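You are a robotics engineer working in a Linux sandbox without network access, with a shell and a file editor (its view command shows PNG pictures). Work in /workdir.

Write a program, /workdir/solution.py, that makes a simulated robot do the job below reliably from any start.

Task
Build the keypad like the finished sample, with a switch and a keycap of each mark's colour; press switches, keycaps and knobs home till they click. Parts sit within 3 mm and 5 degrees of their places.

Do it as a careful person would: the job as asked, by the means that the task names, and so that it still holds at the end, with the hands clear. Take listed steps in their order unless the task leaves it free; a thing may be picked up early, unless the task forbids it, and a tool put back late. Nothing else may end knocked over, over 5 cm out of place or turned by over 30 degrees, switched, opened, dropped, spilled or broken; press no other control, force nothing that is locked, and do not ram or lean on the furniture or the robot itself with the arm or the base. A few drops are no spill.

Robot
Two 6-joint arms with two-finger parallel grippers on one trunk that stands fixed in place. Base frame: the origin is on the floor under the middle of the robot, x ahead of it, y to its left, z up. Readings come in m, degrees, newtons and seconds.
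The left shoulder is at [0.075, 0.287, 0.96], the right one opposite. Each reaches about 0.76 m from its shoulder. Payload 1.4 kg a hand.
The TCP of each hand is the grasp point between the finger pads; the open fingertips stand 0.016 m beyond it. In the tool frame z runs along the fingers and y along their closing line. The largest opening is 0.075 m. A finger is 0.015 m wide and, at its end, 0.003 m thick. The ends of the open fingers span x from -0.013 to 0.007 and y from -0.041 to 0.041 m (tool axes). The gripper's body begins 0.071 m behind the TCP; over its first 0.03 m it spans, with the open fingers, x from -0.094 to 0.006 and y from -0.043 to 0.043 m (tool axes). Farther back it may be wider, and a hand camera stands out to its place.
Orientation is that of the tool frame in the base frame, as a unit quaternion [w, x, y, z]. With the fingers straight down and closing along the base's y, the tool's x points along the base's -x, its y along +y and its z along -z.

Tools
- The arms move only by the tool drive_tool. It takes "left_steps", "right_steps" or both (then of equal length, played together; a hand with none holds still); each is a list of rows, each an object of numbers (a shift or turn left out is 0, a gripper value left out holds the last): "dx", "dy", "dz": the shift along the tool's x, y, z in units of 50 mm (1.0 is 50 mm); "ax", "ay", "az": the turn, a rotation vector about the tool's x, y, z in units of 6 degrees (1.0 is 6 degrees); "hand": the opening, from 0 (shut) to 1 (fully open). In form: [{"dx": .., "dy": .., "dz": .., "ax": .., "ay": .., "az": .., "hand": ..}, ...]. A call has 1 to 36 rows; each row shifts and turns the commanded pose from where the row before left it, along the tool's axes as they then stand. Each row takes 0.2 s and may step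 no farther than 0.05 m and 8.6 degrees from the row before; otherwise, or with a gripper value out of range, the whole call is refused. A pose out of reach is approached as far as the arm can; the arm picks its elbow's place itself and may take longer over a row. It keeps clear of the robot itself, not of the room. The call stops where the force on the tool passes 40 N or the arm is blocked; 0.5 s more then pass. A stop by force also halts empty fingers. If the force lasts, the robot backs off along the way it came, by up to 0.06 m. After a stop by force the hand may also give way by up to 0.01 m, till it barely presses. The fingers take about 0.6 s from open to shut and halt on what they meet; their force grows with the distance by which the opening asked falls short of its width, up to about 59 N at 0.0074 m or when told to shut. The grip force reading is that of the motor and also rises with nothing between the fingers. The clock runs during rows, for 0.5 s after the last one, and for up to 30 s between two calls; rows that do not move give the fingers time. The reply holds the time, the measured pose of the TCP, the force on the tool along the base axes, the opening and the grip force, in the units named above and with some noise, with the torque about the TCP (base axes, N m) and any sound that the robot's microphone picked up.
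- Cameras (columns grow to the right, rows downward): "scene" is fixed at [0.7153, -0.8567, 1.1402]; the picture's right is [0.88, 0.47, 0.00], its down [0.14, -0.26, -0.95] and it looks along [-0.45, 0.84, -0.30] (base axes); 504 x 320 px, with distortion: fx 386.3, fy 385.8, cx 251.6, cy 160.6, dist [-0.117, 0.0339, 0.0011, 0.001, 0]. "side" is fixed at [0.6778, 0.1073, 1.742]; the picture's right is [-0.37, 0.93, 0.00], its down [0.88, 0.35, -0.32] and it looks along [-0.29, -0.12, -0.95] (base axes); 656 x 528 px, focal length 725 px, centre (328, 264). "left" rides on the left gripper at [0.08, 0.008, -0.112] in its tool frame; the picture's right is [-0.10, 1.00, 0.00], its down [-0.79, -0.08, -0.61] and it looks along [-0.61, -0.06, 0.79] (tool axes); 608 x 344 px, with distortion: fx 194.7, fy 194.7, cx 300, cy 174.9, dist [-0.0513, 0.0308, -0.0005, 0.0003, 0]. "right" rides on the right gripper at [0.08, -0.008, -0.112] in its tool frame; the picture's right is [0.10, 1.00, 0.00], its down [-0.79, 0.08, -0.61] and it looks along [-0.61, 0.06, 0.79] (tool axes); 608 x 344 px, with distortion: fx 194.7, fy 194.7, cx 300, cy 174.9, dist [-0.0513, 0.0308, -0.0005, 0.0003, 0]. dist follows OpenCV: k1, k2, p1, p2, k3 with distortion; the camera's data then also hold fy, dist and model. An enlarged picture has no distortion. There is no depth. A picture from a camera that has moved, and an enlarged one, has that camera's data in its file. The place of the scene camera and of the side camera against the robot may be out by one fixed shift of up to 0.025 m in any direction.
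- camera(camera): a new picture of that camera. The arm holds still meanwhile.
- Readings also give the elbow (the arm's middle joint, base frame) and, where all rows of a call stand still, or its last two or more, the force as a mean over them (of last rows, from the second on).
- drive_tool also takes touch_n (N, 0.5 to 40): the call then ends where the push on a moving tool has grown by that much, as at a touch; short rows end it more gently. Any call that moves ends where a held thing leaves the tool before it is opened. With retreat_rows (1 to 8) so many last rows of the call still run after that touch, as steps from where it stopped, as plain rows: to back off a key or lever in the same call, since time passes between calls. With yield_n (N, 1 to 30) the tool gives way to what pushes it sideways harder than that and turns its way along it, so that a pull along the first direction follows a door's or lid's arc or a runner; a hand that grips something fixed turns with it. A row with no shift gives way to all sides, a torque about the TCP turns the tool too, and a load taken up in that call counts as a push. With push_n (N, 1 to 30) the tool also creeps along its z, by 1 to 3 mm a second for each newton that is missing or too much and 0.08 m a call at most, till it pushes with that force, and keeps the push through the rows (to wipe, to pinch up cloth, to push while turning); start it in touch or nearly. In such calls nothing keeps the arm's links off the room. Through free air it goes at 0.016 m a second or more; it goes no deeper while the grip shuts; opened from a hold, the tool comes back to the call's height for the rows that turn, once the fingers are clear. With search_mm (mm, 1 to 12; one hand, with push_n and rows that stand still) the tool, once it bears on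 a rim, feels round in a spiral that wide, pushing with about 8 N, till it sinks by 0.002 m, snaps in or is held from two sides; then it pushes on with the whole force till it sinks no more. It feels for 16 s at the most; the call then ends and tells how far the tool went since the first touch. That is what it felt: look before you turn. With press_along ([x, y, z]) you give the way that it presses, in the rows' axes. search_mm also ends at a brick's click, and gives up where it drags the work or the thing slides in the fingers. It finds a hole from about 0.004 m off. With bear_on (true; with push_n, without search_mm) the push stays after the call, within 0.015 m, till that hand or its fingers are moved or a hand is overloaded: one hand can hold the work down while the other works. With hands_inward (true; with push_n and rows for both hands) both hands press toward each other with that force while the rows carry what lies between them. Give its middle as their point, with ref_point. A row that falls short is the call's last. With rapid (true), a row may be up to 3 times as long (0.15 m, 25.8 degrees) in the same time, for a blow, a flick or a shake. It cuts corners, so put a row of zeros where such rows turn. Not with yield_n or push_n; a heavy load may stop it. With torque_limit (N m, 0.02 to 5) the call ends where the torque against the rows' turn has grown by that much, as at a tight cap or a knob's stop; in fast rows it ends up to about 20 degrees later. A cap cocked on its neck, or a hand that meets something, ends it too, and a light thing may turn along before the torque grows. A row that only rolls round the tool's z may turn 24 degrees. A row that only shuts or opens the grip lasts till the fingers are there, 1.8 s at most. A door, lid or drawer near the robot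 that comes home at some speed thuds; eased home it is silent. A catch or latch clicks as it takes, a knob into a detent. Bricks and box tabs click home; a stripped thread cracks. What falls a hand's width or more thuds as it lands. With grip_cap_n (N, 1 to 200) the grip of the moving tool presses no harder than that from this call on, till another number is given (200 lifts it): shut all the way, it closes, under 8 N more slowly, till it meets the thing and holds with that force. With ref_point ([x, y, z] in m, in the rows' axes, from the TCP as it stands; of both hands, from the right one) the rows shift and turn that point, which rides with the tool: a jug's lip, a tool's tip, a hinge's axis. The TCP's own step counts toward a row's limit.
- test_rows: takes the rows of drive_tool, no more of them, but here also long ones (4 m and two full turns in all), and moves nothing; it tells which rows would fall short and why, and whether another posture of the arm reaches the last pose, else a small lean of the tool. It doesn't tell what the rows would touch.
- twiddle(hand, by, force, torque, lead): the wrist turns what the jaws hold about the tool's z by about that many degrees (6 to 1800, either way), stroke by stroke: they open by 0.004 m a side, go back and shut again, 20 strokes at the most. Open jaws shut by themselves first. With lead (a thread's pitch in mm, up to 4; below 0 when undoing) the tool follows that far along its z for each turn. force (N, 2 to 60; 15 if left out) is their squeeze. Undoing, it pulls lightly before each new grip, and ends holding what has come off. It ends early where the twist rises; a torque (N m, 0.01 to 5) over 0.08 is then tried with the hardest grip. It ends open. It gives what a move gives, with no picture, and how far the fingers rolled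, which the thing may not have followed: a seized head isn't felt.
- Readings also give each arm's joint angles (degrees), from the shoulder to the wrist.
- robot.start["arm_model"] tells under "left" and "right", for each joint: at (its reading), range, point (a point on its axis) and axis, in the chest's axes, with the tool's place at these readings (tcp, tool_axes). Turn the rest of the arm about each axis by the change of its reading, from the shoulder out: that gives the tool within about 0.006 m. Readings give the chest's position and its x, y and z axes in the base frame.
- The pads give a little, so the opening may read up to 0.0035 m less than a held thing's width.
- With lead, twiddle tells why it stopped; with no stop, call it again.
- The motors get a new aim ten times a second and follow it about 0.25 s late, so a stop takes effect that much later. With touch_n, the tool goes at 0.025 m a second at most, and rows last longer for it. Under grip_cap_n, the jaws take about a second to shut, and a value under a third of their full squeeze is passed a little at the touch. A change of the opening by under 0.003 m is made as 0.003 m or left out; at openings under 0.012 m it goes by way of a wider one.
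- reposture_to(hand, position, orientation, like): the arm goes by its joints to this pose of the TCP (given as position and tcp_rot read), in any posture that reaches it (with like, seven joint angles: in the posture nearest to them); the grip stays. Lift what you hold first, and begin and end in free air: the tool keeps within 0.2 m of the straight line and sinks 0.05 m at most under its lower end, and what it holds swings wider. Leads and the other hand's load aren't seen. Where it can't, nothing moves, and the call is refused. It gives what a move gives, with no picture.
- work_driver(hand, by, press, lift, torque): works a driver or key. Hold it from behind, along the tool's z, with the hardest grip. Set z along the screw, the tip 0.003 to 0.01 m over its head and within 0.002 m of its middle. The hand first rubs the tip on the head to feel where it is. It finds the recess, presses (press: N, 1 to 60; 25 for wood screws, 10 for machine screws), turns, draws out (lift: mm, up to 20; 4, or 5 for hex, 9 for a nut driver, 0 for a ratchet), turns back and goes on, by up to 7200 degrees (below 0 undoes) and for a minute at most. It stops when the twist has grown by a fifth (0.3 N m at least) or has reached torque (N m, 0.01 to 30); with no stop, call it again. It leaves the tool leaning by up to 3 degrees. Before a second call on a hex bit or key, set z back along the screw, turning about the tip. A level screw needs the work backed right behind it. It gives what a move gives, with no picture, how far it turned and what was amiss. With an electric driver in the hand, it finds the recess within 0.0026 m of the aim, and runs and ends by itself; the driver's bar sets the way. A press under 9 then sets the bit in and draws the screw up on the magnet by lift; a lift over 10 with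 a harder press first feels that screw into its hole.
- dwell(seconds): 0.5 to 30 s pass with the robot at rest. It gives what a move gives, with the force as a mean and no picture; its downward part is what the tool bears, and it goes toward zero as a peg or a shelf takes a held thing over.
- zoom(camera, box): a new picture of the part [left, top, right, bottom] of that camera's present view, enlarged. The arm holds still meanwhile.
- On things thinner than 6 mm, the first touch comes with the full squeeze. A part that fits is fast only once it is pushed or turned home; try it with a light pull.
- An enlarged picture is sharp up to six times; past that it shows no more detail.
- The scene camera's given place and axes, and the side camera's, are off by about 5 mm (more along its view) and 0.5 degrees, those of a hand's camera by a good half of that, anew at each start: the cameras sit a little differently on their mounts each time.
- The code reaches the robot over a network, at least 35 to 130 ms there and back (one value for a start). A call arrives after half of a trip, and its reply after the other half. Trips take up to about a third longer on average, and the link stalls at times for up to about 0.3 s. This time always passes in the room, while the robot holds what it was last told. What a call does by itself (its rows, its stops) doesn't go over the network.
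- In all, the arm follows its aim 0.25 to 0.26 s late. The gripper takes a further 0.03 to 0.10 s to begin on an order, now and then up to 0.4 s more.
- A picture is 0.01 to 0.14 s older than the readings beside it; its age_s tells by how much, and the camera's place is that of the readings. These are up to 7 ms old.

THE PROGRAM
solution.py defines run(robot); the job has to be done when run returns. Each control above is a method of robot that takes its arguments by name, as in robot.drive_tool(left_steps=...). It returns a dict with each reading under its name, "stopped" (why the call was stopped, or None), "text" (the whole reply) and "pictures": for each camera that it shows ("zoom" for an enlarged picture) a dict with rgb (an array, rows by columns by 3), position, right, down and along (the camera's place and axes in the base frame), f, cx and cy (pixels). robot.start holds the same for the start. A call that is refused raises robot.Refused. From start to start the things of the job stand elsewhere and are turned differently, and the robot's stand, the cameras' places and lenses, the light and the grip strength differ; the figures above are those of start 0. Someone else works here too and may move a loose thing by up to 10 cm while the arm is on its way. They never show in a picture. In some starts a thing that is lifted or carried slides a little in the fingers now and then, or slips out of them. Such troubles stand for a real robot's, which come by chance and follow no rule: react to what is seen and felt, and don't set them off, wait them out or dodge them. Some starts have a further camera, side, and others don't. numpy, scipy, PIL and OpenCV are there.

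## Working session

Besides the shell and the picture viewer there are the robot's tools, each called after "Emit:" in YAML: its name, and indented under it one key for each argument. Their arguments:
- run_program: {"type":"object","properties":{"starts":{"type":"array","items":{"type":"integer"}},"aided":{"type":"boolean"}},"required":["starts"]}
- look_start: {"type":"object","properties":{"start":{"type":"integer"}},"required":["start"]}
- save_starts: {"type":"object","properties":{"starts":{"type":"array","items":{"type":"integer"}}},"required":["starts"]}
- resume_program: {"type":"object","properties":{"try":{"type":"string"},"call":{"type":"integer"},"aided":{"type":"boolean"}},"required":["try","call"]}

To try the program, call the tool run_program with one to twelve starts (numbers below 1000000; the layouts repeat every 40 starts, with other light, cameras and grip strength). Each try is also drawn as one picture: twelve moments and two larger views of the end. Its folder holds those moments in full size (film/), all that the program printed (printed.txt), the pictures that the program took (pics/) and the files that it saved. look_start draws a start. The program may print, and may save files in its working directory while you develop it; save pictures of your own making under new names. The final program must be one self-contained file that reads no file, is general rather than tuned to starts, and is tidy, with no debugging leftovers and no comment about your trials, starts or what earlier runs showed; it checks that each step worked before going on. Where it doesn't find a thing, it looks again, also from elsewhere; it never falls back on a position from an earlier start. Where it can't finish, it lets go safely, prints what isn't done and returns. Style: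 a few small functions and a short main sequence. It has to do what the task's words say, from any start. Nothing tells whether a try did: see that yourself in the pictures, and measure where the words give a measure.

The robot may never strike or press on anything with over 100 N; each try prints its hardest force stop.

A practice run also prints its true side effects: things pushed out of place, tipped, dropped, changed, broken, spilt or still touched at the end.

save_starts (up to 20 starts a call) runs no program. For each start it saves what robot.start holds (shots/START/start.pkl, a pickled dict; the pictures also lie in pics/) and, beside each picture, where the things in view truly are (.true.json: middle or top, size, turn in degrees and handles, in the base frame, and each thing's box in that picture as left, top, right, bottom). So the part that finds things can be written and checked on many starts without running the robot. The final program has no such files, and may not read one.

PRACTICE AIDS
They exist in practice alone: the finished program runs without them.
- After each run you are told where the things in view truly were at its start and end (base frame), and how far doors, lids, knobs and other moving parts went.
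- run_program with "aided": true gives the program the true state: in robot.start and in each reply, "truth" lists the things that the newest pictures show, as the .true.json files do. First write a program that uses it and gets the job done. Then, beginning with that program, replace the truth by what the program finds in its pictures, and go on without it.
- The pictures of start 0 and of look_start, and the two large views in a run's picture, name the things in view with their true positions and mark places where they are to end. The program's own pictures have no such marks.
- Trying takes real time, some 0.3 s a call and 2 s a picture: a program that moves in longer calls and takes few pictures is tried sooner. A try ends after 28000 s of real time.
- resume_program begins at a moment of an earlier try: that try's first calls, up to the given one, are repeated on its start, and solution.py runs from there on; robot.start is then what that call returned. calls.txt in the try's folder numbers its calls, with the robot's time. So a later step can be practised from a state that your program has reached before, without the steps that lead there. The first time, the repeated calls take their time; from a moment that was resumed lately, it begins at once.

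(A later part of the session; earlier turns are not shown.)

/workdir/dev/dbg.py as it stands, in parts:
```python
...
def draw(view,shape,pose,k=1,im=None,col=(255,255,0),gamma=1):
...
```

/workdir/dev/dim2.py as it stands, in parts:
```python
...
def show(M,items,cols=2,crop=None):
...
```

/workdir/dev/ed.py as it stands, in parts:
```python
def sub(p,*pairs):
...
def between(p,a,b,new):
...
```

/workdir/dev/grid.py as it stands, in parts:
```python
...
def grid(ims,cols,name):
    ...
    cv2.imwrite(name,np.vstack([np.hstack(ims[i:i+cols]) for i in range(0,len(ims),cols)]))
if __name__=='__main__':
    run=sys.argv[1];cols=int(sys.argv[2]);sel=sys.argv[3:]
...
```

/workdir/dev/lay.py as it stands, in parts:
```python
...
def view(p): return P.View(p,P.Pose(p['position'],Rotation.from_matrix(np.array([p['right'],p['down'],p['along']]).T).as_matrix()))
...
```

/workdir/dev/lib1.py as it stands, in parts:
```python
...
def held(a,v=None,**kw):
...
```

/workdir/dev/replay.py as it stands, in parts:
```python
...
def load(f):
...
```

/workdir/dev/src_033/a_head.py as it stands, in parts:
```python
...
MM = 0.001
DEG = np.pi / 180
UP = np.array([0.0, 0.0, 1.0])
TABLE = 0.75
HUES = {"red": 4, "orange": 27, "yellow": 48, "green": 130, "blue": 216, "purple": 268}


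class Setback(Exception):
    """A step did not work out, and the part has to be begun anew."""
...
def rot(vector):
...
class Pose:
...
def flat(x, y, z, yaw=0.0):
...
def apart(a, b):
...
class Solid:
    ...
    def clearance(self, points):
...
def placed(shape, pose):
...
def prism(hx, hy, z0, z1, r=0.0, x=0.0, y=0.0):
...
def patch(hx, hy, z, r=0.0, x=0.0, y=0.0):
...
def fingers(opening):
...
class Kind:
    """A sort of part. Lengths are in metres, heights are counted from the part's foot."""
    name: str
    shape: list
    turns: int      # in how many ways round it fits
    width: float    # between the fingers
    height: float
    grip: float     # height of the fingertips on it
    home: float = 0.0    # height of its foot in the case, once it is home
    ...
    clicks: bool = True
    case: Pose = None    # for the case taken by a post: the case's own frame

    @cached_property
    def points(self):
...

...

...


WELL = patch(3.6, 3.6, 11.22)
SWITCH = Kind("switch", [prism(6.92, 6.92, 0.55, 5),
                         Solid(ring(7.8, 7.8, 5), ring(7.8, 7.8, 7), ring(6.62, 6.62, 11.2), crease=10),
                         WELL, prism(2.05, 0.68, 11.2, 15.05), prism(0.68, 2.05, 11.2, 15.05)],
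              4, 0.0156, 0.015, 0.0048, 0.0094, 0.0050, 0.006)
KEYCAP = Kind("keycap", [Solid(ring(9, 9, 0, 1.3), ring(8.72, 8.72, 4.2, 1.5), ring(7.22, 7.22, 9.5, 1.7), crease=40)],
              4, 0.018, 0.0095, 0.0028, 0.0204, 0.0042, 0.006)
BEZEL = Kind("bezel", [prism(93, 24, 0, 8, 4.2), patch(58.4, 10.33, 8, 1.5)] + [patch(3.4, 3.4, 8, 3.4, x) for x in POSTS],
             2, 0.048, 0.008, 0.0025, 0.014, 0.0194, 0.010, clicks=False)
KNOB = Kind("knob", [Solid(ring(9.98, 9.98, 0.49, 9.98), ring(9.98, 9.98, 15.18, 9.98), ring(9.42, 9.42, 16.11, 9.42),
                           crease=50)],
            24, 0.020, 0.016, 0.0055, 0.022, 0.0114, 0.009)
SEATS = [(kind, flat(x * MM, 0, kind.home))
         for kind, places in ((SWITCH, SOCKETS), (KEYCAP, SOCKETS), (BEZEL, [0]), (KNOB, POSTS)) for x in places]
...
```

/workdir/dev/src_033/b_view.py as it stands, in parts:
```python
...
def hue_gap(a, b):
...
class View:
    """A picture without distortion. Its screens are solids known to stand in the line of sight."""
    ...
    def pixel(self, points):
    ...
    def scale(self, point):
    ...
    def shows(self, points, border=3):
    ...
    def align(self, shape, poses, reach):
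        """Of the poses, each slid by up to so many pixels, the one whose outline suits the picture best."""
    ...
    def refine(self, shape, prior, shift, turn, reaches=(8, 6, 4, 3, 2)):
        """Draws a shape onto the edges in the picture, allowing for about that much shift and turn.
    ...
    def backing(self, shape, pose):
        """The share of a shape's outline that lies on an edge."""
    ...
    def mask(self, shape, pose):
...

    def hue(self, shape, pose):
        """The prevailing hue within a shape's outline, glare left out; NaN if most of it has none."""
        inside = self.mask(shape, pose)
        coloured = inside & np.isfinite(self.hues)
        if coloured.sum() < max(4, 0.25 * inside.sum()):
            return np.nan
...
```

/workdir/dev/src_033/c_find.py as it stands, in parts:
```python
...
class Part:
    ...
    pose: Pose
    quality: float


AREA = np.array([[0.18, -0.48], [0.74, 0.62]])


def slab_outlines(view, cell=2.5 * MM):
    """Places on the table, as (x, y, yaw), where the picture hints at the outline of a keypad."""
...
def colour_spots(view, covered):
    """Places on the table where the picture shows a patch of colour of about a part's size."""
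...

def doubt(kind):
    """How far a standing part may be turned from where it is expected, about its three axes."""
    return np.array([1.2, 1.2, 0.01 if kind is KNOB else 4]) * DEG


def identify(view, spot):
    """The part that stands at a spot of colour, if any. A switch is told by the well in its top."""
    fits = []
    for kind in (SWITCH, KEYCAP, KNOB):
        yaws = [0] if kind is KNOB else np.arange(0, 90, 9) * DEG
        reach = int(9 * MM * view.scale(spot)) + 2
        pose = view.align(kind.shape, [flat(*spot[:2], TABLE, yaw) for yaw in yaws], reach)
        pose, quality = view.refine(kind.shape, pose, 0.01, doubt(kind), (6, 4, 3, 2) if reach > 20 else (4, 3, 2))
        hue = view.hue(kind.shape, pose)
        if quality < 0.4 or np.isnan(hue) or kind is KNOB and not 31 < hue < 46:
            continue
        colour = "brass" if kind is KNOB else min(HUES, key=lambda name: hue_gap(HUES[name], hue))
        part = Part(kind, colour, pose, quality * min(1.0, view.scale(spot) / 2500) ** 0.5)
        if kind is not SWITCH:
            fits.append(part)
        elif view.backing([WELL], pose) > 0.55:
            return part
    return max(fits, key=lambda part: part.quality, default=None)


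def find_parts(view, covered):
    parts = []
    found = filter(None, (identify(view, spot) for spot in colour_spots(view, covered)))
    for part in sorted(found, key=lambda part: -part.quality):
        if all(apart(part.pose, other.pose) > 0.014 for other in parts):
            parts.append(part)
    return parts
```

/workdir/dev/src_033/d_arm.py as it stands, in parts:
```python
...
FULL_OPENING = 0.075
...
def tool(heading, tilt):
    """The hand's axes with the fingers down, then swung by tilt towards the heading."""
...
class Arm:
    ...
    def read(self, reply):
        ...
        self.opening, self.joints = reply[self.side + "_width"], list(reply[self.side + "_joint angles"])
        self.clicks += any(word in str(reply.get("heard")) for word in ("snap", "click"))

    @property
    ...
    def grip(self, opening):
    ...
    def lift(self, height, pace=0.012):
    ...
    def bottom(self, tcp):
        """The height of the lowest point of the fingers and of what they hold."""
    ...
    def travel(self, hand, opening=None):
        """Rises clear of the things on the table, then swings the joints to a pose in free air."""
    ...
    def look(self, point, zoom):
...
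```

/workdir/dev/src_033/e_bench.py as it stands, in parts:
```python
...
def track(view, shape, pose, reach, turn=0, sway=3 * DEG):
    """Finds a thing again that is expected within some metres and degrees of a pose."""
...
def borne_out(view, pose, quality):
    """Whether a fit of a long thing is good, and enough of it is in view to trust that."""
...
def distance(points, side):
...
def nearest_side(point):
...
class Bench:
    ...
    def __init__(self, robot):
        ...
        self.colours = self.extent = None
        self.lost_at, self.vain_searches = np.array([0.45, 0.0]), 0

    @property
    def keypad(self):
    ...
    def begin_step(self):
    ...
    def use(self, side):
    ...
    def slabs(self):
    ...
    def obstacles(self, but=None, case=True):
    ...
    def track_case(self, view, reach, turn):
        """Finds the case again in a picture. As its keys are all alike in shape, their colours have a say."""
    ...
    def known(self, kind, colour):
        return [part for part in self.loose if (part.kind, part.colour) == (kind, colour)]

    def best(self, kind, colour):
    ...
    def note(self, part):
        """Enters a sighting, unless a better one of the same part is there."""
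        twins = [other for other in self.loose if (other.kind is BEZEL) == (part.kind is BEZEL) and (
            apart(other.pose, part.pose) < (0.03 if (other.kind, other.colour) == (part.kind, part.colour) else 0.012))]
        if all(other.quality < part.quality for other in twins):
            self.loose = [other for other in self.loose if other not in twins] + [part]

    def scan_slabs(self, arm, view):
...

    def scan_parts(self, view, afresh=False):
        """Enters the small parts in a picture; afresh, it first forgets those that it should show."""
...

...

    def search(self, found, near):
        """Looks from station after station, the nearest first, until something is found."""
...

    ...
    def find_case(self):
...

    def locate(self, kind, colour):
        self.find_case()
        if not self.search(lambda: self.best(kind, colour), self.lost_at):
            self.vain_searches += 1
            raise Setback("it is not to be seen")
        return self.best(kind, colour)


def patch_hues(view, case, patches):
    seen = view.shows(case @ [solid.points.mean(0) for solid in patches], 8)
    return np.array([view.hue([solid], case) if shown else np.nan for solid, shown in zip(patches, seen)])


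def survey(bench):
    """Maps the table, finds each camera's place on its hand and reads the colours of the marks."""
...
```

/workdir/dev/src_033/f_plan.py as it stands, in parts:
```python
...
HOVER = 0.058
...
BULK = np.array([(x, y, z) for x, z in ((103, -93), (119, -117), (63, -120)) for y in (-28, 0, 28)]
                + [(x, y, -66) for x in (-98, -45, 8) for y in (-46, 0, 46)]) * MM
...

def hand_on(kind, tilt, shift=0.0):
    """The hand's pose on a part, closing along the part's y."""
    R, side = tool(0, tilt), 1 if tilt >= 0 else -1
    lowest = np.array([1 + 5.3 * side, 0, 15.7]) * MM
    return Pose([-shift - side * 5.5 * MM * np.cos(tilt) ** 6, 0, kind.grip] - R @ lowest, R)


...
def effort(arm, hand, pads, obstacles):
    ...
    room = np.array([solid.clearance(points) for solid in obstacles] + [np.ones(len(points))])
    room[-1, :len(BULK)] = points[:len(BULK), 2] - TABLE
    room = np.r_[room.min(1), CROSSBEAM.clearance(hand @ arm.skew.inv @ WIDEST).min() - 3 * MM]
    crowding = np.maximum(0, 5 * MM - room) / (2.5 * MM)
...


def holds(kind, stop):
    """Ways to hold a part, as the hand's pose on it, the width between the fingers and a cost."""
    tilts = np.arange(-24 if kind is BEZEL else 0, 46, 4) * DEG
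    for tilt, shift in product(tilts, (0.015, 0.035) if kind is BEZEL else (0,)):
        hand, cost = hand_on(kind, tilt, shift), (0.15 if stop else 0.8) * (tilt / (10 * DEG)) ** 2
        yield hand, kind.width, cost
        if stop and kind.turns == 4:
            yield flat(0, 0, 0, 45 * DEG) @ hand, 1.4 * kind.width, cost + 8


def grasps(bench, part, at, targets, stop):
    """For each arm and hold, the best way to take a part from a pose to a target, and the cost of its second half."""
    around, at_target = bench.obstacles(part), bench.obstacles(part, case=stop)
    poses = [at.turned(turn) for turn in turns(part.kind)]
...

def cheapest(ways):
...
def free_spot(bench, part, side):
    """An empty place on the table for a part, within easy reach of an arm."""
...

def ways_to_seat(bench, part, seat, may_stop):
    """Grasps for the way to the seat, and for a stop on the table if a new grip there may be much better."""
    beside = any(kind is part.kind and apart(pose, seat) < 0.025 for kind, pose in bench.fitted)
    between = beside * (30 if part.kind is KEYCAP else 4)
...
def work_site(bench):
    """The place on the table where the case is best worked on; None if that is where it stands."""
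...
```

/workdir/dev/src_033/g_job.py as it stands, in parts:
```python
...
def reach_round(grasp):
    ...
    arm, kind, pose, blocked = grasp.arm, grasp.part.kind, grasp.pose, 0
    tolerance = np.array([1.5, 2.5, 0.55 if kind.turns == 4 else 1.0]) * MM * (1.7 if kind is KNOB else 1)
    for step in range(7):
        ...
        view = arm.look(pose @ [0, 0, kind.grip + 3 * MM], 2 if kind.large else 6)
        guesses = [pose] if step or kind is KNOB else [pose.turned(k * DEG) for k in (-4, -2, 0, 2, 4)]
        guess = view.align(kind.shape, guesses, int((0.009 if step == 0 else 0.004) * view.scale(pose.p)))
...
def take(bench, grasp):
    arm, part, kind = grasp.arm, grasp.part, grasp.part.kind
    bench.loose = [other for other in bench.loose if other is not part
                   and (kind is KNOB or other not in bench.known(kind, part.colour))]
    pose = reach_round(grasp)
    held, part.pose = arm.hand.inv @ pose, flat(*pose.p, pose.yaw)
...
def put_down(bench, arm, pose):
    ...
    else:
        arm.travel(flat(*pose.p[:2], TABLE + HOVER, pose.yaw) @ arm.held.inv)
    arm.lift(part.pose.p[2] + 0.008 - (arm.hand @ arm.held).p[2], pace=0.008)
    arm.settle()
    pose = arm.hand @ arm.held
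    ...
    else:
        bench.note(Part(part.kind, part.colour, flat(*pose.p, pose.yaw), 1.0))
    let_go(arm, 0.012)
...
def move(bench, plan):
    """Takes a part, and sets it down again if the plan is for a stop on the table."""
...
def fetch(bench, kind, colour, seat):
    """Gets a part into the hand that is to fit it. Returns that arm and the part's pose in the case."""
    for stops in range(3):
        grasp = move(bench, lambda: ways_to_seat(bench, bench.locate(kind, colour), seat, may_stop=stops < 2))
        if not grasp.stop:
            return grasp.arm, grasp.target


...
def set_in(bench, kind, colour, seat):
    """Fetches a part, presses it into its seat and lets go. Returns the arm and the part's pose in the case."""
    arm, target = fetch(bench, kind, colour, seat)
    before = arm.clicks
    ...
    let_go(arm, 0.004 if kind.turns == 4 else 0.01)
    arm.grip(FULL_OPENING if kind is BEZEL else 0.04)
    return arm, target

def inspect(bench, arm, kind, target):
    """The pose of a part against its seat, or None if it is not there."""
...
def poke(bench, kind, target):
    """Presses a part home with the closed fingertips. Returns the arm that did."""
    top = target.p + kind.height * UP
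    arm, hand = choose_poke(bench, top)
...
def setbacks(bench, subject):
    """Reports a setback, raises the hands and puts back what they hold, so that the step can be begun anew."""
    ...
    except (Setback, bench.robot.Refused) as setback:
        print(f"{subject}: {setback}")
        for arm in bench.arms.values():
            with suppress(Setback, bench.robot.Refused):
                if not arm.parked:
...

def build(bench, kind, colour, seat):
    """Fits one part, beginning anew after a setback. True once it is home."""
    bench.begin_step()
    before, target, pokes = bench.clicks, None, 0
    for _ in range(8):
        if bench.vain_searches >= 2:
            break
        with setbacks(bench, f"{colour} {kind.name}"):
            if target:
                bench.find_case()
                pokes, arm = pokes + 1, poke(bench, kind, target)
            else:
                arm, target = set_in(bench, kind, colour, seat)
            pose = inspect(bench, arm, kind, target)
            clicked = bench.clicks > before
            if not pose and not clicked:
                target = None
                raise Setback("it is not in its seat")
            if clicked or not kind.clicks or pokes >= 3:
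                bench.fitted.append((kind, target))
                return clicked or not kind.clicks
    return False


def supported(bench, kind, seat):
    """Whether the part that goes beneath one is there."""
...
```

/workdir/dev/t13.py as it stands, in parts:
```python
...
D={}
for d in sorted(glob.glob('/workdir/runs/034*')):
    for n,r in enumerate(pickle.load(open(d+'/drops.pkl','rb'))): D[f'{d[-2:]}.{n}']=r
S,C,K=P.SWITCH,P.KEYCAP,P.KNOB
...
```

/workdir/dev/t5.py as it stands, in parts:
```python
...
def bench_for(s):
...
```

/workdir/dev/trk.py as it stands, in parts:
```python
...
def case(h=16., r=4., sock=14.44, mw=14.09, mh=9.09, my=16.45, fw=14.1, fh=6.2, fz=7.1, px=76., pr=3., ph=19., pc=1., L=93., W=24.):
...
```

View /workdir/view/g.png

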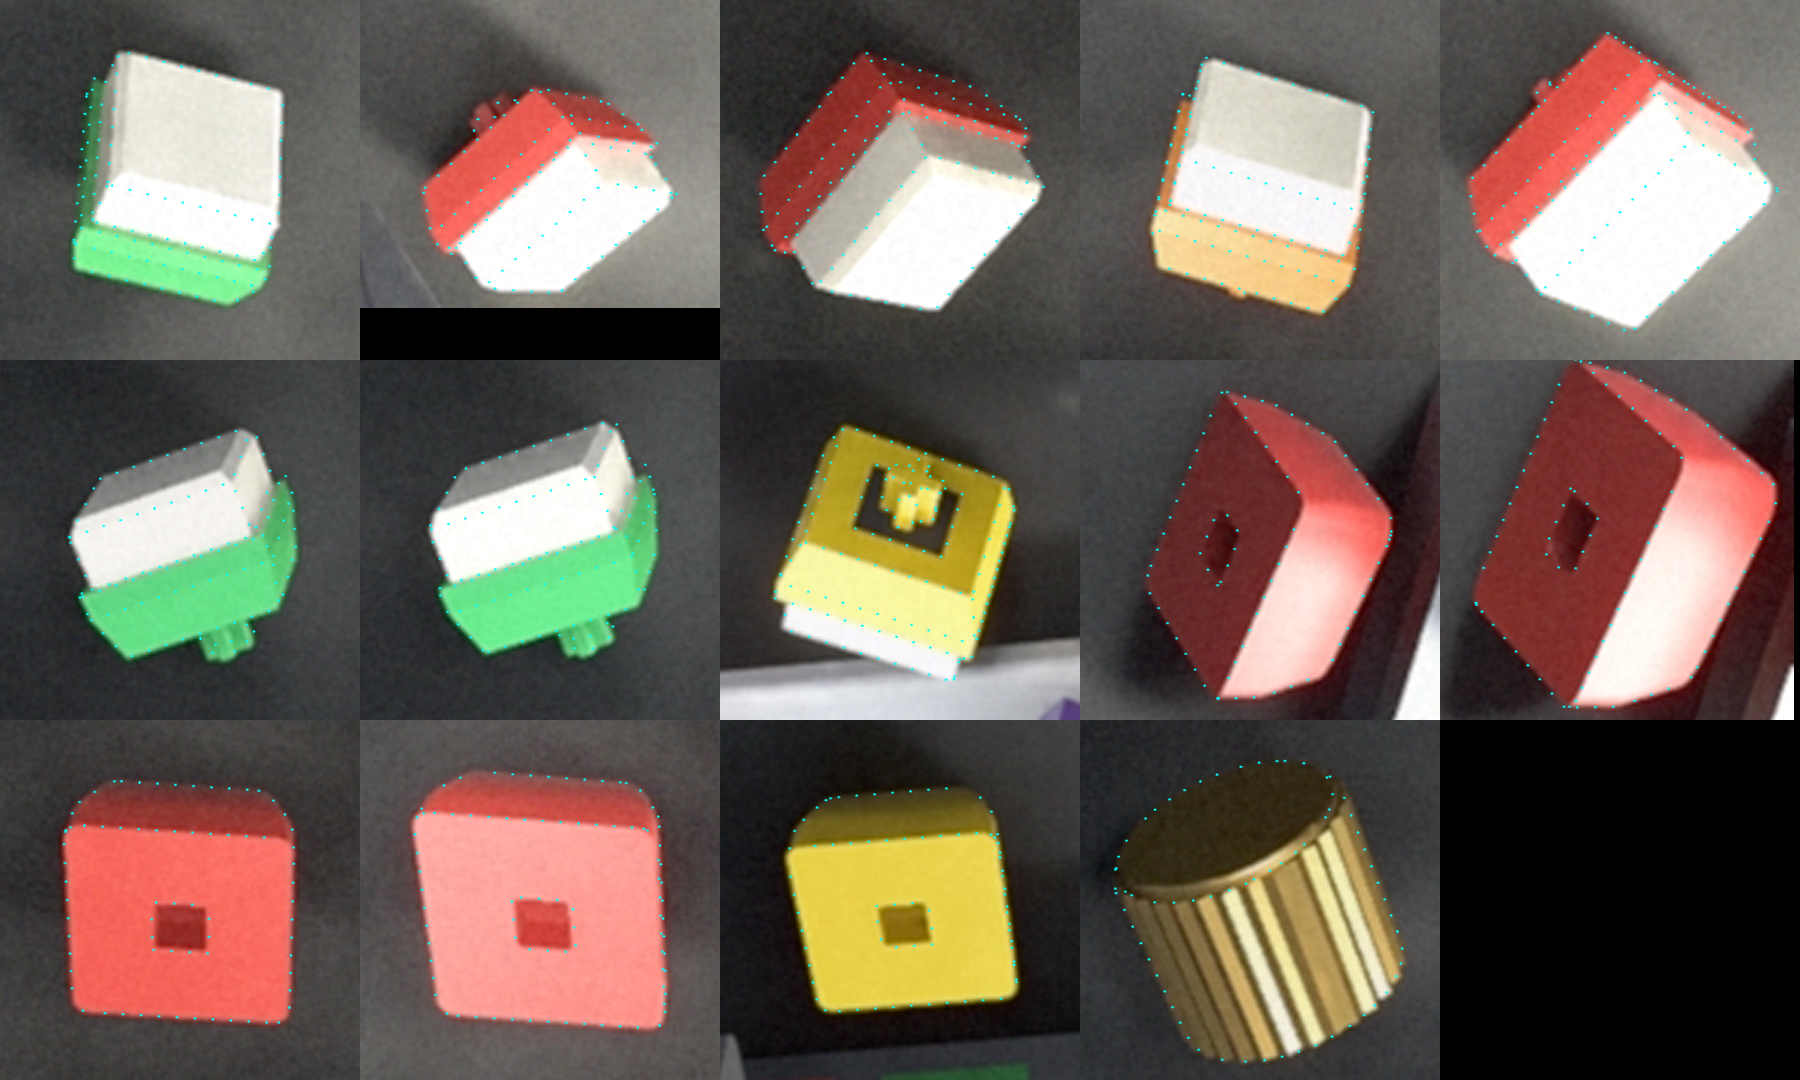

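```bash
cd /workdir/dev; python3 - <<'EOF'
from ed import *
sub('src/a_head.py',
('''    case: Pose = None    # for the case taken by a post: the case's own frame
''','''    case: Pose = None    # for the case taken by a post: the case's own frame
    upright: "Kind" = None  # for a part that has toppled: its sort
'''),
('''WELL = patch(3.6''','''def toppled(kind, lean, *underside):
    """A sort of part as it lies when turned about its y axis by so many degrees."""
    shape = placed(kind.shape + list(underside), Pose(R=rot([0, lean * DEG, 0])))
    low, high = np.percentile(np.vstack([solid.points for solid in shape]), [0, 100], axis=0)
    return replace(kind, shape=placed(shape, Pose([-(low[0] + high[0]) / 2, 0, -low[2]])), upright=kind,
                   turns=kind.turns if lean == 180 else 1, height=high[2] - low[2], grip=0.0035)


WELL = patch(3.6'''),
('''SEATS = [''','''TOPPLED = ([toppled(SWITCH, lean) for lean in (78, 92, 106, 145)]
           + [toppled(KEYCAP, lean, patch(2.3, 2.3, 0)) for lean in (102, 180)]
           + [toppled(KNOB, lean, patch(3.1, 3.1, 0.49, 3.1)) for lean in (90, 180)])
SEATS = ['''),
('''"blue": 216, "purple": 268}
''','''"blue": 216, "purple": 268}
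BRASS = 38.5
'''))
sub('src/b_view.py',('def hue(self, shape, pose):','def hue(self, shape, pose, share=0.25):'),
('NaN if most of it has none."""','NaN if too small a share has one."""'),('max(4, 0.25 * inside.sum())','max(4, share * inside.sum())'))
between('src/c_find.py','def doubt(kind)',None,'''def doubt(kind):
    """How far a part at rest may be turned from where it is expected, about its three axes."""
    return np.array([1.2, 4 if kind.upright else 1.2, 0.01 if kind.turns > 4 else 4]) * DEG


def fit_part(view, kind, spot):
    """A part of a given sort fitted to a spot of colour, or None if the picture speaks against it."""
    yaws = {1: range(0, 360, 10), 4: range(0, 90, 9)}.get(kind.turns, [0])
    reach = int(9 * MM * view.scale(spot)) + 2
    pose = view.align(kind.shape, [flat(*spot[:2], TABLE, yaw * DEG) for yaw in yaws], reach)
    pose, quality = view.refine(kind.shape, pose, 0.01, doubt(kind), (6, 4, 3, 2) if reach > 20 else (4, 3, 2))
    hue, brass = view.hue(kind.shape, pose, 0.12 if kind.upright else 0.25), kind.name == "knob"
    if quality < 0.4 or np.isnan(hue) or brass and hue_gap(hue, BRASS) > 7.5:
        return None
    if kind is SWITCH and view.backing([WELL], pose) <= 0.55:
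        return None
    return Part(kind, "brass" if brass else min(HUES, key=lambda name: hue_gap(HUES[name], hue)), pose, quality)


def identify(view, spot, upset):
    """The part at a spot of colour, if any. One of the upset colours may lie any way up."""
    part = fit_part(view, SWITCH, spot) or surest(fit_part(view, kind, spot) for kind in (KEYCAP, KNOB))
    hue = view.hue([prism(6, 6, -3, 3)], Pose(spot), 0.1)
    if any(hue_gap(hue, HUES.get(colour, BRASS)) < 15 for colour in upset):
        lying = surest(fit_part(view, kind, spot) for kind in TOPPLED)
        if lying and (not part or lying.quality > part.quality + 0.05):
            part = lying
    return part and replace(part, quality=part.quality * min(1.0, view.scale(spot) / 2500) ** 0.5)


def surest(parts):
    return max(filter(None, parts), key=lambda part: part.quality, default=None)


def find_parts(view, covered, upset):
    parts = []
    found = filter(None, (identify(view, spot, upset) for spot in colour_spots(view, covered)))
    for part in sorted(found, key=lambda part: -part.quality):
        if all(apart(part.pose, other.pose) > 0.014 for other in parts):
            parts.append(part)
    return parts


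''')
EOF
sh mk.sh; cat > t14.py <<'EOF'
import sys,glob,pickle,time,numpy as np,cv2,prog as P
from dbg import draw
from grid import grid
def lean(k): return '' if not k.upright else str((78,92,106,145,102,180,90,180)[P.TOPPLED.index(k)])
def tile(v,spot,part,txt):
    im=draw(v,part.kind.shape,part.pose,k=3,gamma=.8) if part else cv2.resize(v.rgb[:,:,::-1],None,fx=3,fy=3)
    c=(v.pixel(spot)*3).astype(int);r=int(v.scale(spot)*.02*3);im=cv2.copyMakeBorder(im,r,r,r,r,0)[c[1]:c[1]+2*r,c[0]:c[0]+2*r];im=cv2.resize(im,(150,150),interpolation=cv2.INTER_AREA)
    for i,t in enumerate(txt): cv2.putText(im,t,(2,12+13*i if i<1 else 145),0,0.42,(0,255,255),1)
    return im
def test(v,ims,only_toppled=False,cov=None,lim=(1500,1e9)):
    n=0
    for spot in P.colour_spots(v,np.zeros(v.rgb.shape[:2],bool) if cov is None else cov):
        if not lim[0]<v.scale(spot)<lim[1] or not v.shows(spot[None],.013*v.scale(spot))[0]: continue
        up=P.fit_part(v,P.SWITCH,spot) or P.surest(P.fit_part(v,k,spot) for k in (P.KEYCAP,P.KNOB))
        ly=P.surest(P.fit_part(v,k,spot) for k in P.TOPPLED);n+=1
        part=ly if ly and (not up or ly.quality>up.quality+.05) else up
        if only_toppled and not (ly and (not up or ly.quality>up.quality-.03)): continue
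        f=lambda p:f'{p.kind.name[:3]}{lean(p.kind)} {p.quality:.2f}' if p else '-'
        ims.append(tile(v,spot,part,[f(part)+f' s{v.scale(spot):.0f}',f(up if part is ly else ly)]))
    return n
if __name__=='__main__':
    ims=[];t=time.time()
    for d in sorted(glob.glob('/workdir/runs/034*')):
        for kind,colour,at,vs,hp,hR in pickle.load(open(d+'/drops.pkl','rb')):
            s=vs[0];v=P.View(s,P.Pose(s['p'],s['R']),P.placed(P.fingers(.04),P.Pose(hp,hR)));v.rgb=v.rgb
            cov=np.zeros(v.rgb.shape[:2],bool)
            for x,y,a in ({'09':[(.508,.051,-105),(.53,.27,90)],'16':[(.47,.02,-90),(.47,.25,90)]}[d[-2:]]): cov|=v.mask([P.prism(96,27,0,30)],P.flat(x,y,.75,a*P.DEG))
            test(v,ims,cov=cov,lim=(1850,1e9))
    print(len(ims),time.time()-t);grid(ims[:96],12,'/workdir/view/g.png')
EOF
python3 t14.py
```

```text
88 43.57632040977478
```

View /workdir/view/g.png

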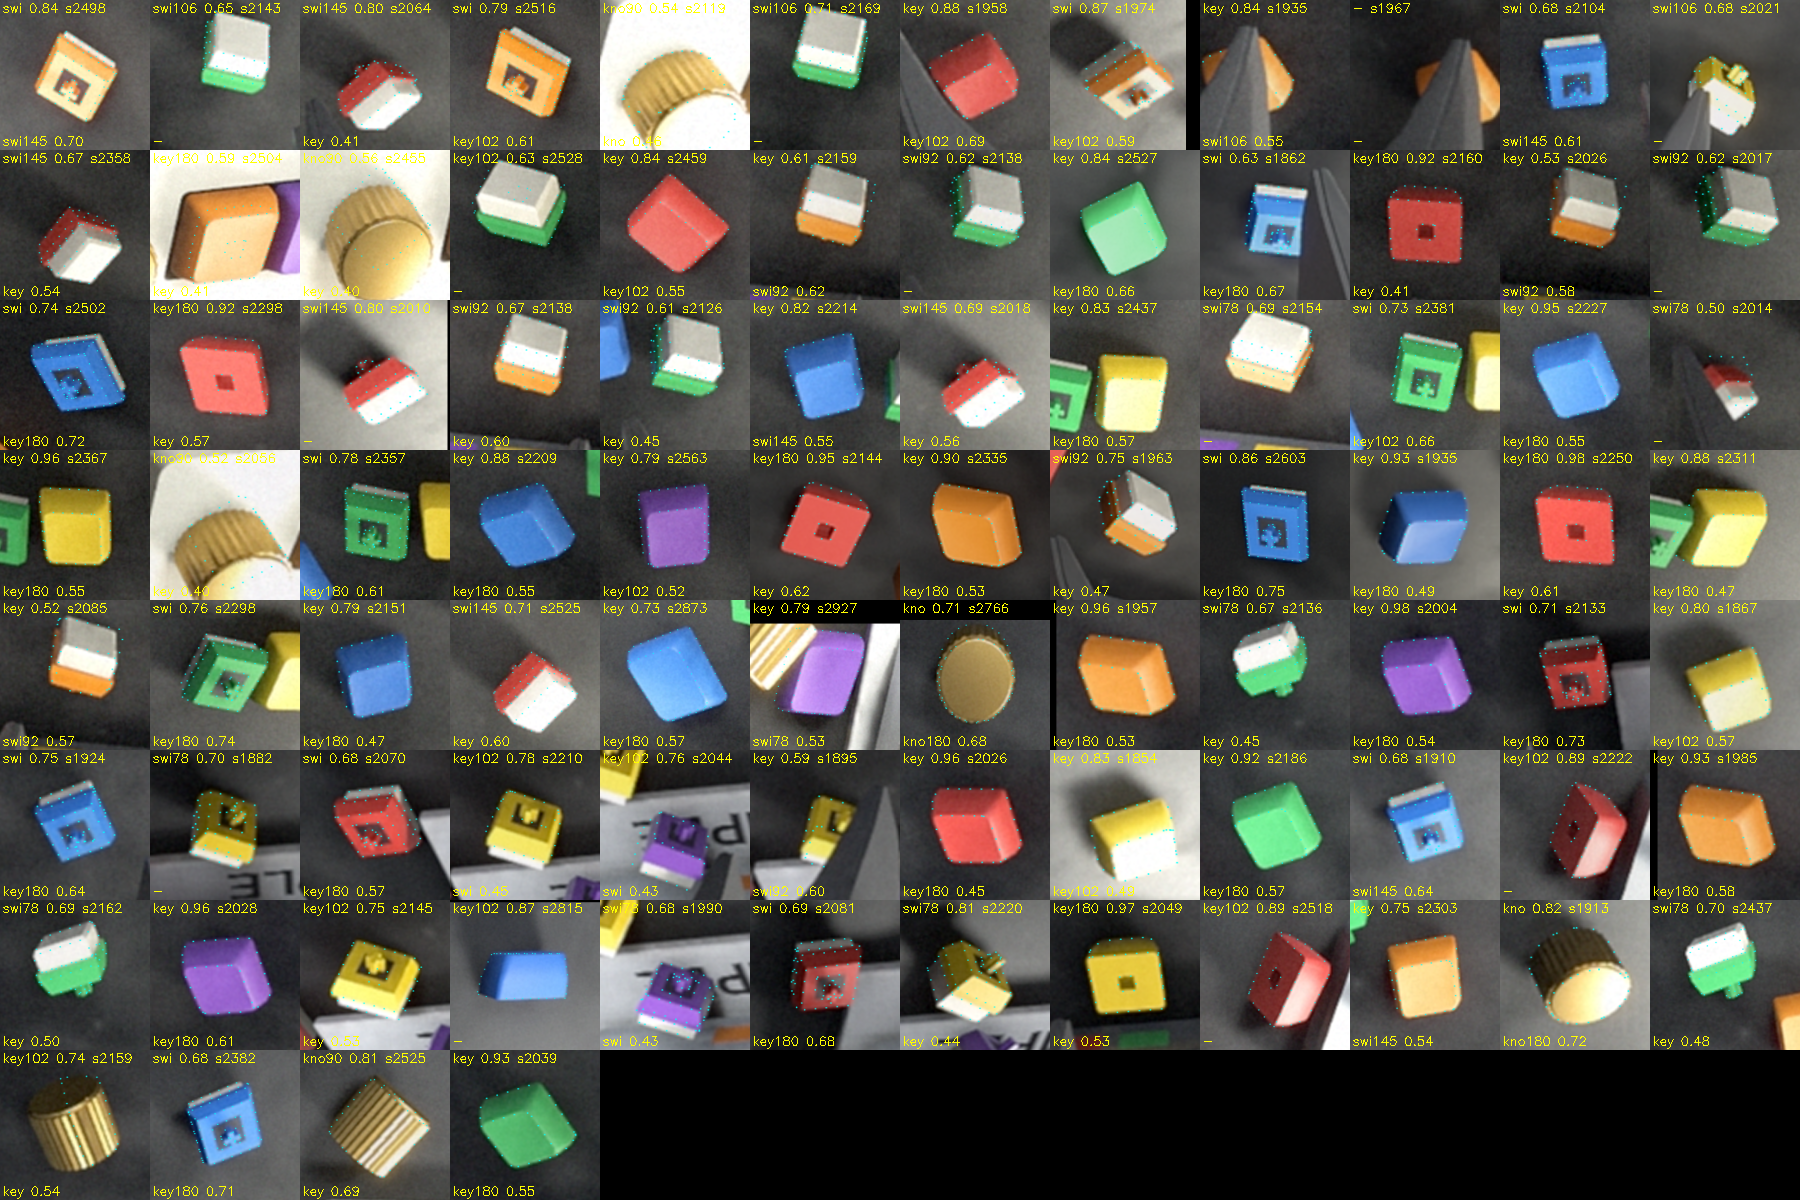

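```bash
cd /workdir/dev; grep -B6 -A4 "heard pop" ../runs/024_start6/log.txt | cut -c1-170 | head -14; python3 - <<'EOF'
from ed import *
sub('src/a_head.py',
('''    case: Pose = None    # for the case taken by a post: the case's own frame
    upright: "Kind" = None  # for a part that has toppled: its sort
''','''    sign: Solid = None   # a hollow by which it is told from other sorts
    case: Pose = None    # for the case taken by a post: the case's own frame
    toppled: bool = False
'''),
('4, 0.0156, 0.015, 0.0048, 0.0094, 0.0050, 0.006)','4, 0.0156, 0.015, 0.0048, 0.0094, 0.0050, 0.006, sign=WELL)'))
between('src/a_head.py','def toppled','WELL = patch','''def toppled(kind, lean, *hollow):
    """A sort of part as it lies when turned about its y axis by so many degrees, with a hollow in its foot."""
    shape = placed(kind.shape + list(hollow), Pose(R=rot([0, lean * DEG, 0])))
    low, high = np.percentile(np.vstack([solid.points for solid in shape]), [0, 100], axis=0)
    shape = placed(shape, Pose([-(low[0] + high[0]) / 2, 0, -low[2]]))
    turns, sign = (kind.turns, shape[-1]) if lean == 180 else (1, None)
    return replace(kind, shape=shape, turns=turns, sign=sign, height=high[2] - low[2], grip=0.0035, toppled=True)


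''')
sub('src/c_find.py',('4 if kind.upright else','4 if kind.toppled else'),('0.12 if kind.upright else','0.12 if kind.toppled else'),
('if kind is SWITCH and view.backing([WELL], pose) <= 0.55:','if kind.sign and view.backing([kind.sign], pose) <= 0.55:'))
between('src/c_find.py','def identify','def surest','''def merit(part):
    """The quality of a fit, made comparable between sorts: the plain outline of a keycap fits most readily."""
    return part.quality - 0.15 * (part.kind.name == "keycap") + 0.1 * (part.kind.toppled and bool(part.kind.sign))


def identify(view, spot, upset):
    """The part at a spot of colour, if any. Those that are upset, given by name and colour, may lie any way up."""
    part = fit_part(view, SWITCH, spot) or surest(fit_part(view, kind, spot) for kind in (KEYCAP, KNOB))
    hue, scale = view.hue([prism(6, 6, -3, 3)], Pose(spot), 0.1), view.scale(spot)
    for name, colour in upset:
        if hue_gap(hue, HUES.get(colour, BRASS)) < 15:
            lying = surest(fit_part(view, kind, spot) for kind in TOPPLED if kind.name == name)
            if lying and (not part or merit(lying) > merit(part) + (0.05 if scale > 1600 else -0.05)):
                part = lying
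    return part and replace(part, quality=part.quality * min(1.0, scale / 2500) ** 0.5)


''')
# bench
sub('src/e_bench.py',
('''        self.lost_at, self.vain_searches = np.array([0.45, 0.0]), 0
''','''        self.lost_at, self.vain_searches = np.array([0.45, 0.0]), 0
        self.handled, self.upset = None, set()
'''),
('if (part.kind, part.colour) == (kind, colour)]','if part.label == (kind.name, colour)]'),
('''        twins = [other for other in self.loose if (other.kind is BEZEL) == (part.kind is BEZEL) and (
            apart(other.pose, part.pose) < (0.03 if (other.kind, other.colour) == (part.kind, part.colour) else 0.012))]
''','''        twins = [other for other in self.loose if other.kind.large == part.kind.large
                 and apart(other.pose, part.pose) < (0.03 if other.label == part.label else 0.012)]
'''))
between('src/e_bench.py','    def scan_parts','    def search','''    def scan_slabs_again(self, view):
        """Renews the poses of the long things that a picture shows well."""
        for name, shape, pose in self.slabs():
            fit, quality = self.track_case(view, 0.03, 4) if name == "case" else track(view, shape, pose, 0.03, 4)
            if borne_out(view, fit, quality):
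                setattr(self, name, fit)
        for bezel in self.known(BEZEL, "white"):
            fit, quality = track(view, BEZEL.shape, bezel.pose, 0.03, 4)
            if borne_out(view, fit, quality):
                bezel.pose = fit

    def covered(self, view):
        """The pixels in which no loose part is looked for. An upset part may lie on the case."""
        covered = np.zeros(view.rgb.shape[:2], bool)
        for name, shape, pose in self.slabs():
            fit, quality = track(view, shape, pose, 0.03, 4)
            details = [solid for solid in shape if np.ptp(solid.points) < 0.03 or np.ptp(solid.points[:, 0]) < 0.03]
            only_details = name == "case" and self.upset and quality > 0.5
            covered |= view.mask(details if only_details else shape, fit if quality > 0.5 else pose)
        return cv2.dilate(covered.astype(np.uint8), np.ones((3, 3))) > 0

    def belongs(self, part):
        """Whether a sighting is likely to be a bit of the sample or of the keypad rather than a loose part."""
        for name, _, pose in self.slabs():
            at = pose.inv @ part.pose
            if np.all(np.abs(at.p[:2]) < (0.098, 0.030)):
                fitted = any(kind.name == part.kind.name and apart(seat, at) < 0.012 for kind, seat in self.fitted)
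                return fitted and name == "case" or part.quality < (0.3 if name == "case" and part.label in self.upset else 0.6)
        return False

    def scan_parts(self, view, afresh=False):
        """Enters the small parts in a picture; afresh, it first forgets those that it should show."""
        if afresh:
            self.scan_slabs_again(view)
            self.loose = [part for part in self.loose if part.kind.large
                          or not view.shows(part.pose.p[None], 0.015 * view.scale(part.pose.p))[0]]
        for part in find_parts(view, self.covered(view), self.upset):
            self.note(part)
        self.loose = [part for part in self.loose if not self.belongs(part)]

    def visit(self, station, height=0.92):
        side, x, y = station
        arm, tilt = self.use(side), np.clip((distance(np.array([x, y, 0]), side) - 0.34) * 3.0, 0, 0.75)
        arm.travel(Pose((x, y, height), tool(0, tilt)), None if arm.holding else 0.05)
        view = arm.look(arm.hand @ [0.08, 0, 0.2], 1.7)
        self.scan_slabs(arm, view)
        self.scan_parts(view)
        return arm

''')
between('src/e_bench.py','    def locate','def patch_hues','''    def locate(self, kind, colour):
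        """The best sighting of a part. One that is missing is first looked for from close by where it was."""
        self.find_case()
        self.handled = kind.name, colour
        if not self.best(kind, colour) and self.handled in self.upset:
            with suppress(Setback):
                self.visit((nearest_side(self.lost_at), min(self.lost_at[0] + 0.02, 0.55), self.lost_at[1]), 0.84)
        if not self.search(lambda: self.best(kind, colour), self.lost_at):
            self.vain_searches += 1
            raise Setback("it is not to be seen")
        return self.best(kind, colour)


''')
sub('src/c_find.py',('''    quality: float

''','''    quality: float

    @property
    def label(self):
        return self.kind.name, self.colour

'''))
sub('src/e_bench.py',("if np.ptp(solid.points) < 0.03 or np.ptp(solid.points[:, 0]) < 0.03]","if np.ptp(solid.points[:, 0]) < 0.03]"))
# plan
sub('src/f_plan.py',('points[:len(BULK), 2] - TABLE\n','points[:len(BULK), 2] - TABLE - 6 * MM\n'))
between('src/f_plan.py','def holds','def grasps','''def holds(kind, stop):
    """Ways to hold a part, as the hand's pose on it, the width between the fingers and a cost."""
    tilts = range(-32, 46, 12) if kind.toppled else range(-24 if kind is BEZEL else 0, 46, 4)
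    for tilt, shift in product(tilts, (0.015, 0.035) if kind is BEZEL else (0,)):
        hand, cost = hand_on(kind, tilt * DEG, shift), (0.15 if stop else 0.8) * (tilt / 10) ** 2
        yield hand, kind.width, cost
        if kind.toppled:
            yield hand_on(kind, tilt * DEG, heading=np.pi), kind.width, cost
        elif stop and kind.turns == 4:
            yield hand_on(kind, tilt * DEG, heading=45 * DEG), 1.4 * kind.width, cost + 8


''')
sub('src/f_plan.py',('def hand_on(kind, tilt, shift=0.0):','def hand_on(kind, tilt, shift=0.0, heading=0.0):'),
('''"""The hand's pose on a part, closing along the part's y."""''','''"""The hand's pose on a part. With no heading it closes along the part's y."""'''),
('''    return Pose([-shift - side * 5.5 * MM * np.cos(tilt) ** 6, 0, kind.grip] - R @ lowest, R)''',
'''    return flat(0, 0, 0, heading) @ Pose([-shift - side * 5.5 * MM * np.cos(tilt) ** 6, 0, kind.grip] - R @ lowest, R)'''),
('range(-32, 46, 12) if','(-32, -20, -8, 8, 20, 32, 44) if'),
('''def ways_to_seat(bench, part, seat, may_stop):
    """Grasps for the way to the seat, and for a stop on the table if a new grip there may be much better."""
''','''def ways_upright(bench, part):
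    """Grasps that take a toppled part to an empty place and on the way tip it towards upright."""
    spot, targets = free_spot(bench, part, nearest_side(part.pose.p)), []
    for tip, yaw in product((76, 64, 52, 0), range(0, 360, 30)):
        R = rot(yaw * DEG * UP) @ rot([0, -tip * DEG, 0])
        targets.append((Pose(spot - (part.kind.points @ R[2]).min() * UP, R), (min(76 - tip, 40) / 7) ** 2))
    return [grasp for grasp, _ in grasps(bench, part, part.pose, targets, stop=True)]


def ways_to_seat(bench, part, seat, may_stop):
    """Grasps for the way to the seat, and for a stop on the table if a new grip there may be much better."""
    if part.kind.toppled:
        return ways_upright(bench, part)
'''))
# job
sub('src/g_job.py',
('''0.55 if kind.turns == 4 else 1.0]) * MM * (1.7 if kind is KNOB else 1)''','''0.55 if kind.turns == 4 else 1.0]) * MM * (1.7 if kind is KNOB or kind.toppled else 1)'''),
('if step or kind is KNOB else [pose.turned','if step or kind.turns > 4 else [pose.turned'),
('''    bench.loose = [other for other in bench.loose if other is not part
                   and (kind is KNOB or other not in bench.known(kind, part.colour))]
''','''    bench.handled = part.label
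    bench.loose = [other for other in bench.loose
                   if other is not part and (kind.name == "knob" or other.label != part.label)]
'''),
('''        arm.travel(flat(*pose.p[:2], TABLE + HOVER, pose.yaw) @ arm.held.inv)
    arm.lift(part.pose.p[2] + 0.008 - (arm.hand @ arm.held).p[2], pace=0.008)
''','''        arm.travel(Pose((*pose.p[:2], TABLE + HOVER), pose.R) @ arm.held.inv)
    arm.lift(part.pose.p[2] + 0.008 - arm.bottom(arm.tcp), pace=0.008)
'''),
('''        bench.note(Part(part.kind, part.colour, flat(*pose.p, pose.yaw), 1.0))''',
'''        bench.note(Part(part.kind, part.colour, flat(*pose.p[:2], arm.bottom(arm.tcp), pose.yaw), 1.0))'''),
('''    for stops in range(3):
        grasp = move(bench, lambda: ways_to_seat(bench, bench.locate(kind, colour), seat, may_stop=stops < 2))
        if not grasp.stop:
            return grasp.arm, grasp.target
''','''    stops = 0
    for _ in range(7):
        grasp = move(bench, lambda: ways_to_seat(bench, bench.locate(kind, colour), seat, may_stop=stops < 2))
        if not grasp.stop:
            return grasp.arm, grasp.target
        stops += not grasp.part.kind.toppled
    raise Setback("it does not come to stand upright")
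'''),
('''        print(f"{subject}: {setback}")
''','''        print(f"{subject}: {setback}")
        bench.upset |= {bench.handled} if bench.handled else set()
'''))
EOF
sh mk.sh; python3 -c "import prog"; cat t8.py | head -30
```

```text
   see v135 W case q0.82 held q0.92 d[-0.   0.3  0.3] rel <[ 2.4 -4.3 27.9] [ 0.4 -0.5 -0. ]> rim 4.2
   see v136  case q0.81 held q0.85 d[-0.3  0.2  0.3] rel <[-1.9  3.2 20.2] [ 0.1 -0.2 -0. ]> rim 4.2
   see v137  case q0.78 held q0.92 d[-0.4  0.2  0.4] rel <[-0.9 -0.6  6.9] [-0.2  0.2  0. ]> rim 4.2
   see v138  case q0.75 held q0.92 d[-0.5  0.2  0.4] rel <[-0.8 -0.1  2.2] [-0.2  0.2  0.1]> rim 4.2
  heard snap
   press 9
  heard pop
  heard snap
   see v139  case q0.75
  inspect v140 <[-0.7  0.   1. ] [0.4 0.5 0.2]> q0.75
== blue keycap t=691.5 real 404
--
   see v159  case q0.72 held q0.61 d[0.2 0.  0.8] rel <[ 0.9 -1.8  9.4] [ 0.2 -0.2 -0.5]> rim 4.2
   see v160  case q0.69 held q0.33/0.75 d[0. 0. 0.] rel <[-1.8 -0.7  2.9] [0.2 1.2 0.1]> rim 4.2
from t5 import *
# offline: cost of the best pick for every part, and of the best placing
for s in map(int,sys.argv[1:]):
    b=bench_for(s);site=P.work_site(b);o=[]
    if site: b.site=site;g=P.cheapest(P.ways_to_site(b));o.append(f'case:{g.cost:.0f}');b.case=site;b.loose=[p for p in b.loose if p not in P.blockers(b)]
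    for (kind,seat),c in zip(P.SEATS,b.colours):
        p=b.best(kind,c)
        if p:
            g=P.cheapest(P.ways_to_seat(b,p,seat,True));o.append(f"{g.cost:.0f}{'*' if g.stop else ''}");b.loose.remove(p)
        b.fitted.append((kind,seat))
    print(s,*o,flush=True)
```

```bash
cd /workdir/dev; python3 - <<'EOF'
from ed import *
sub('src/d_arm.py',('''        self.clicks += any(word in str(reply.get("heard")) for word in ("snap", "click"))
''','''        heard = str(reply.get("heard"))
        self.clicks += heard.count("snap") + heard.count("click") - heard.count("pop")
'''))
between('src/g_job.py','def build(','def supported','''def build(bench, kind, colour, seat):
    """Fits one part, beginning anew after a setback. True once it is home."""
    bench.begin_step()
    before, pokes, seated = bench.clicks, 0, False
    for _ in range(8):
        if bench.vain_searches >= 2:
            break
        with setbacks(bench, f"{colour} {kind.name}"):
            if seated or bench.clicks > before:
                bench.find_case()
                pokes, arm = pokes + 1, poke(bench, kind, seat)
            else:
                arm, seated = set_in(bench, kind, colour, seat), True
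            clicked = bench.clicks > before
            if not inspect(bench, arm, kind, seat) and not (clicked and seated):
                before, seated = bench.clicks, False
                raise Setback("it is not in its seat")
            if clicked or not kind.clicks or pokes >= 3:
                bench.fitted.append((kind, seat))
                return clicked or not kind.clicks
            seated = True
    return False


''')
sub('src/g_job.py',("Returns the arm and the part's pose in the case.\"\"\"\n    arm, target = fetch","Returns the arm that did.\"\"\"\n    arm, target = fetch"),
("    arm.grip(FULL_OPENING if kind is BEZEL else 0.04)\n    return arm, target","    arm.grip(FULL_OPENING if kind is BEZEL else 0.04)\n    return arm"))
EOF
sh mk.sh; sed -n 1,40p t5.py; cat > t15.py <<'EOF'
from t5 import *
import time
rng=np.random.default_rng(0)
for s in (0,4,19):
    b=bench_for(s);site=P.work_site(b)
    if site: b.site=site;b.case=site
    b.loose=b.loose[::3];o=[];t=time.time()
    for i in range(14):
        k=P.TOPPLED[rng.integers(8)]
        while True:
            p=P.flat(rng.uniform(.32,.58),rng.uniform(-.25,.4),.75,rng.uniform(0,6.28))
            if min(x.clearance(p.p+[0,0,.004]) for x in b.obstacles())>.02: break
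        g=P.cheapest(P.ways_upright(b,P.Part(k,'red',p,1)))
        tl=lambda R:np.degrees(np.arctan2(np.cross(R[:,1],P.UP)@R[:,2],-R[2,2]))
        o.append(f'({p.p[0]:.2f},{p.p[1]:.2f}) {g.cost:.0f} tip{np.degrees(g.target.lean):.0f} {tl(g.hand.R):.0f}')
    print(s,' | '.join(o),round((time.time()-t)/14,1),'s')
EOF
python3 t15.py
```

```text
from lay import *
import time,sys
class R:
    def __init__(s,st): s.start=st
def bench_for(s):
    b=P.Bench(R(kin.load(s)));b.case,b.sample,b.loose=things(s);b.colours=['green','red','blue','yellow','purple','orange']*2+['white','brass','brass']
    pts=[p@c for _,_,p in b.slabs() for c in P.FOOTPRINT]+[p.pose.p for p in b.loose];b.extent=np.min(pts,0)[:2],np.max(pts,0)[:2]
    return b
if __name__=='__main__':
  ims=[]
  for s in range(int(sys.argv[1]),int(sys.argv[2])):
    b=bench_for(s);t=time.time();b.site=P.work_site(b);t1=time.time()-t
    im=np.zeros((200,380,3),'u1');px=lambda p:(int((0.55-p[1])/0.0025),int((0.7-p[0])/0.0025))
    def rect(q,c): cv2.polylines(im,[np.array([px(q@k) for k in P.FOOTPRINT[[0,1,-1,-2]]])],True,c,1)
    rect(b.case,(128,128,128));rect(b.sample,(0,255,255))
    for p in b.loose:
        if p.kind is P.BEZEL: rect(p.pose,(255,255,255))
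        else: cv2.circle(im,px(p.pose.p),4,{'switch':(255,100,0),'keycap':(0,200,0),'knob':(0,150,255)}[p.kind.name],-1)
    for B in P.BASES.values(): cv2.circle(im,px(B),int(.48/.0025),(60,60,60),1)
    o=f'{s}'
    if b.site:
        rect(b.site,(0,0,255));t=time.time();g=P.grasp_case(b);H=g.pose@g.hand;cv2.arrowedLine(im,px(g.pose@[-.05,0,0]),px(g.pose.p),(255,0,255));cv2.arrowedLine(im,px(g.target@[-.05,0,0]),px(g.target.p),(255,0,255))
        o+=f' n{len(P.blockers(b))} {g.arm.side[0]} c{g.cost:.0f} t{np.degrees(np.arctan2(g.hand.R[0,2],-g.hand.R[2,2])):.0f} A{P.assembly_cost(b,b.case.p[None],b.case.R)[0]:.0f}>{P.assembly_cost(b,b.site.p[None],b.site.R)[0]:.0f}'
    cv2.putText(im,o,(3,14),0,.5,(255,255,255));cv2.rectangle(im,(0,0),(379,199),(80,80,80));ims.append(im)
  print(t1,time.time()-t)
  from grid import grid;grid(ims,5,'/workdir/view/g.png')
0 (0.39,-0.22) 4 tip64 -20 | (0.53,0.34) 3 tip76 44 | (0.46,0.36) 2 tip76 -32 | (0.32,0.31) 2 tip76 -32 | (0.37,0.31) 3 tip76 44 | (0.40,0.02) 3 tip76 44 | (0.42,0.40) 10 tip64 -20 | (0.42,-0.16) 2 tip76 -32 | (0.40,0.07) 12 tip52 -8 | (0.56,-0.02) 3 tip76 44 | (0.55,-0.10) 3 tip76 44 | (0.34,0.29) 2 tip76 -32 | (0.55,-0.21) 2 tip76 -32 | (0.36,0.04) 12 tip52 -8 0.4 s
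4 (0.33,0.01) 2 tip76 -32 | (0.34,0.13) 3 tip76 44 | (0.37,0.36) 2 tip76 -32 | (0.35,0.16) 2 tip76 -32 | (0.57,0.07) 3 tip76 44 | (0.48,0.40) 15 tip52 -8 | (0.52,0.07) 5 tip76 44 | (0.52,0.02) 38 tip0 -20 | (0.56,-0.18) 2 tip76 -32 | (0.56,0.38) 3 tip76 44 | (0.58,0.37) 34 tip0 20 | (0.57,0.33) 34 tip0 -20 | (0.38,0.27) 4 tip64 -20 | (0.39,0.10) 2 tip76 -32 0.4 s
19 (0.33,0.23) 2 tip76 -32 | (0.33,0.22) 2 tip76 -32 | (0.45,0.35) 12 tip52 -8 | (0.54,-0.21) 2 tip76 -32 | (0.57,0.12) 2 tip76 -32 | (0.35,-0.06) 2 tip76 -32 | (0.57,-0.01) 3 tip76 44 | (0.43,0.34) 12 tip52 -8 | (0.41,-0.20) 3 tip76 44 | (0.42,0.03) 3 tip76 44 | (0.52,-0.05) 10 tip76 44 | (0.41,0.40) 2 tip76 -32 | (0.57,0.35) 14 tip64 -20 | (0.54,-0.09) 33 tip0 20 0.4 s
```

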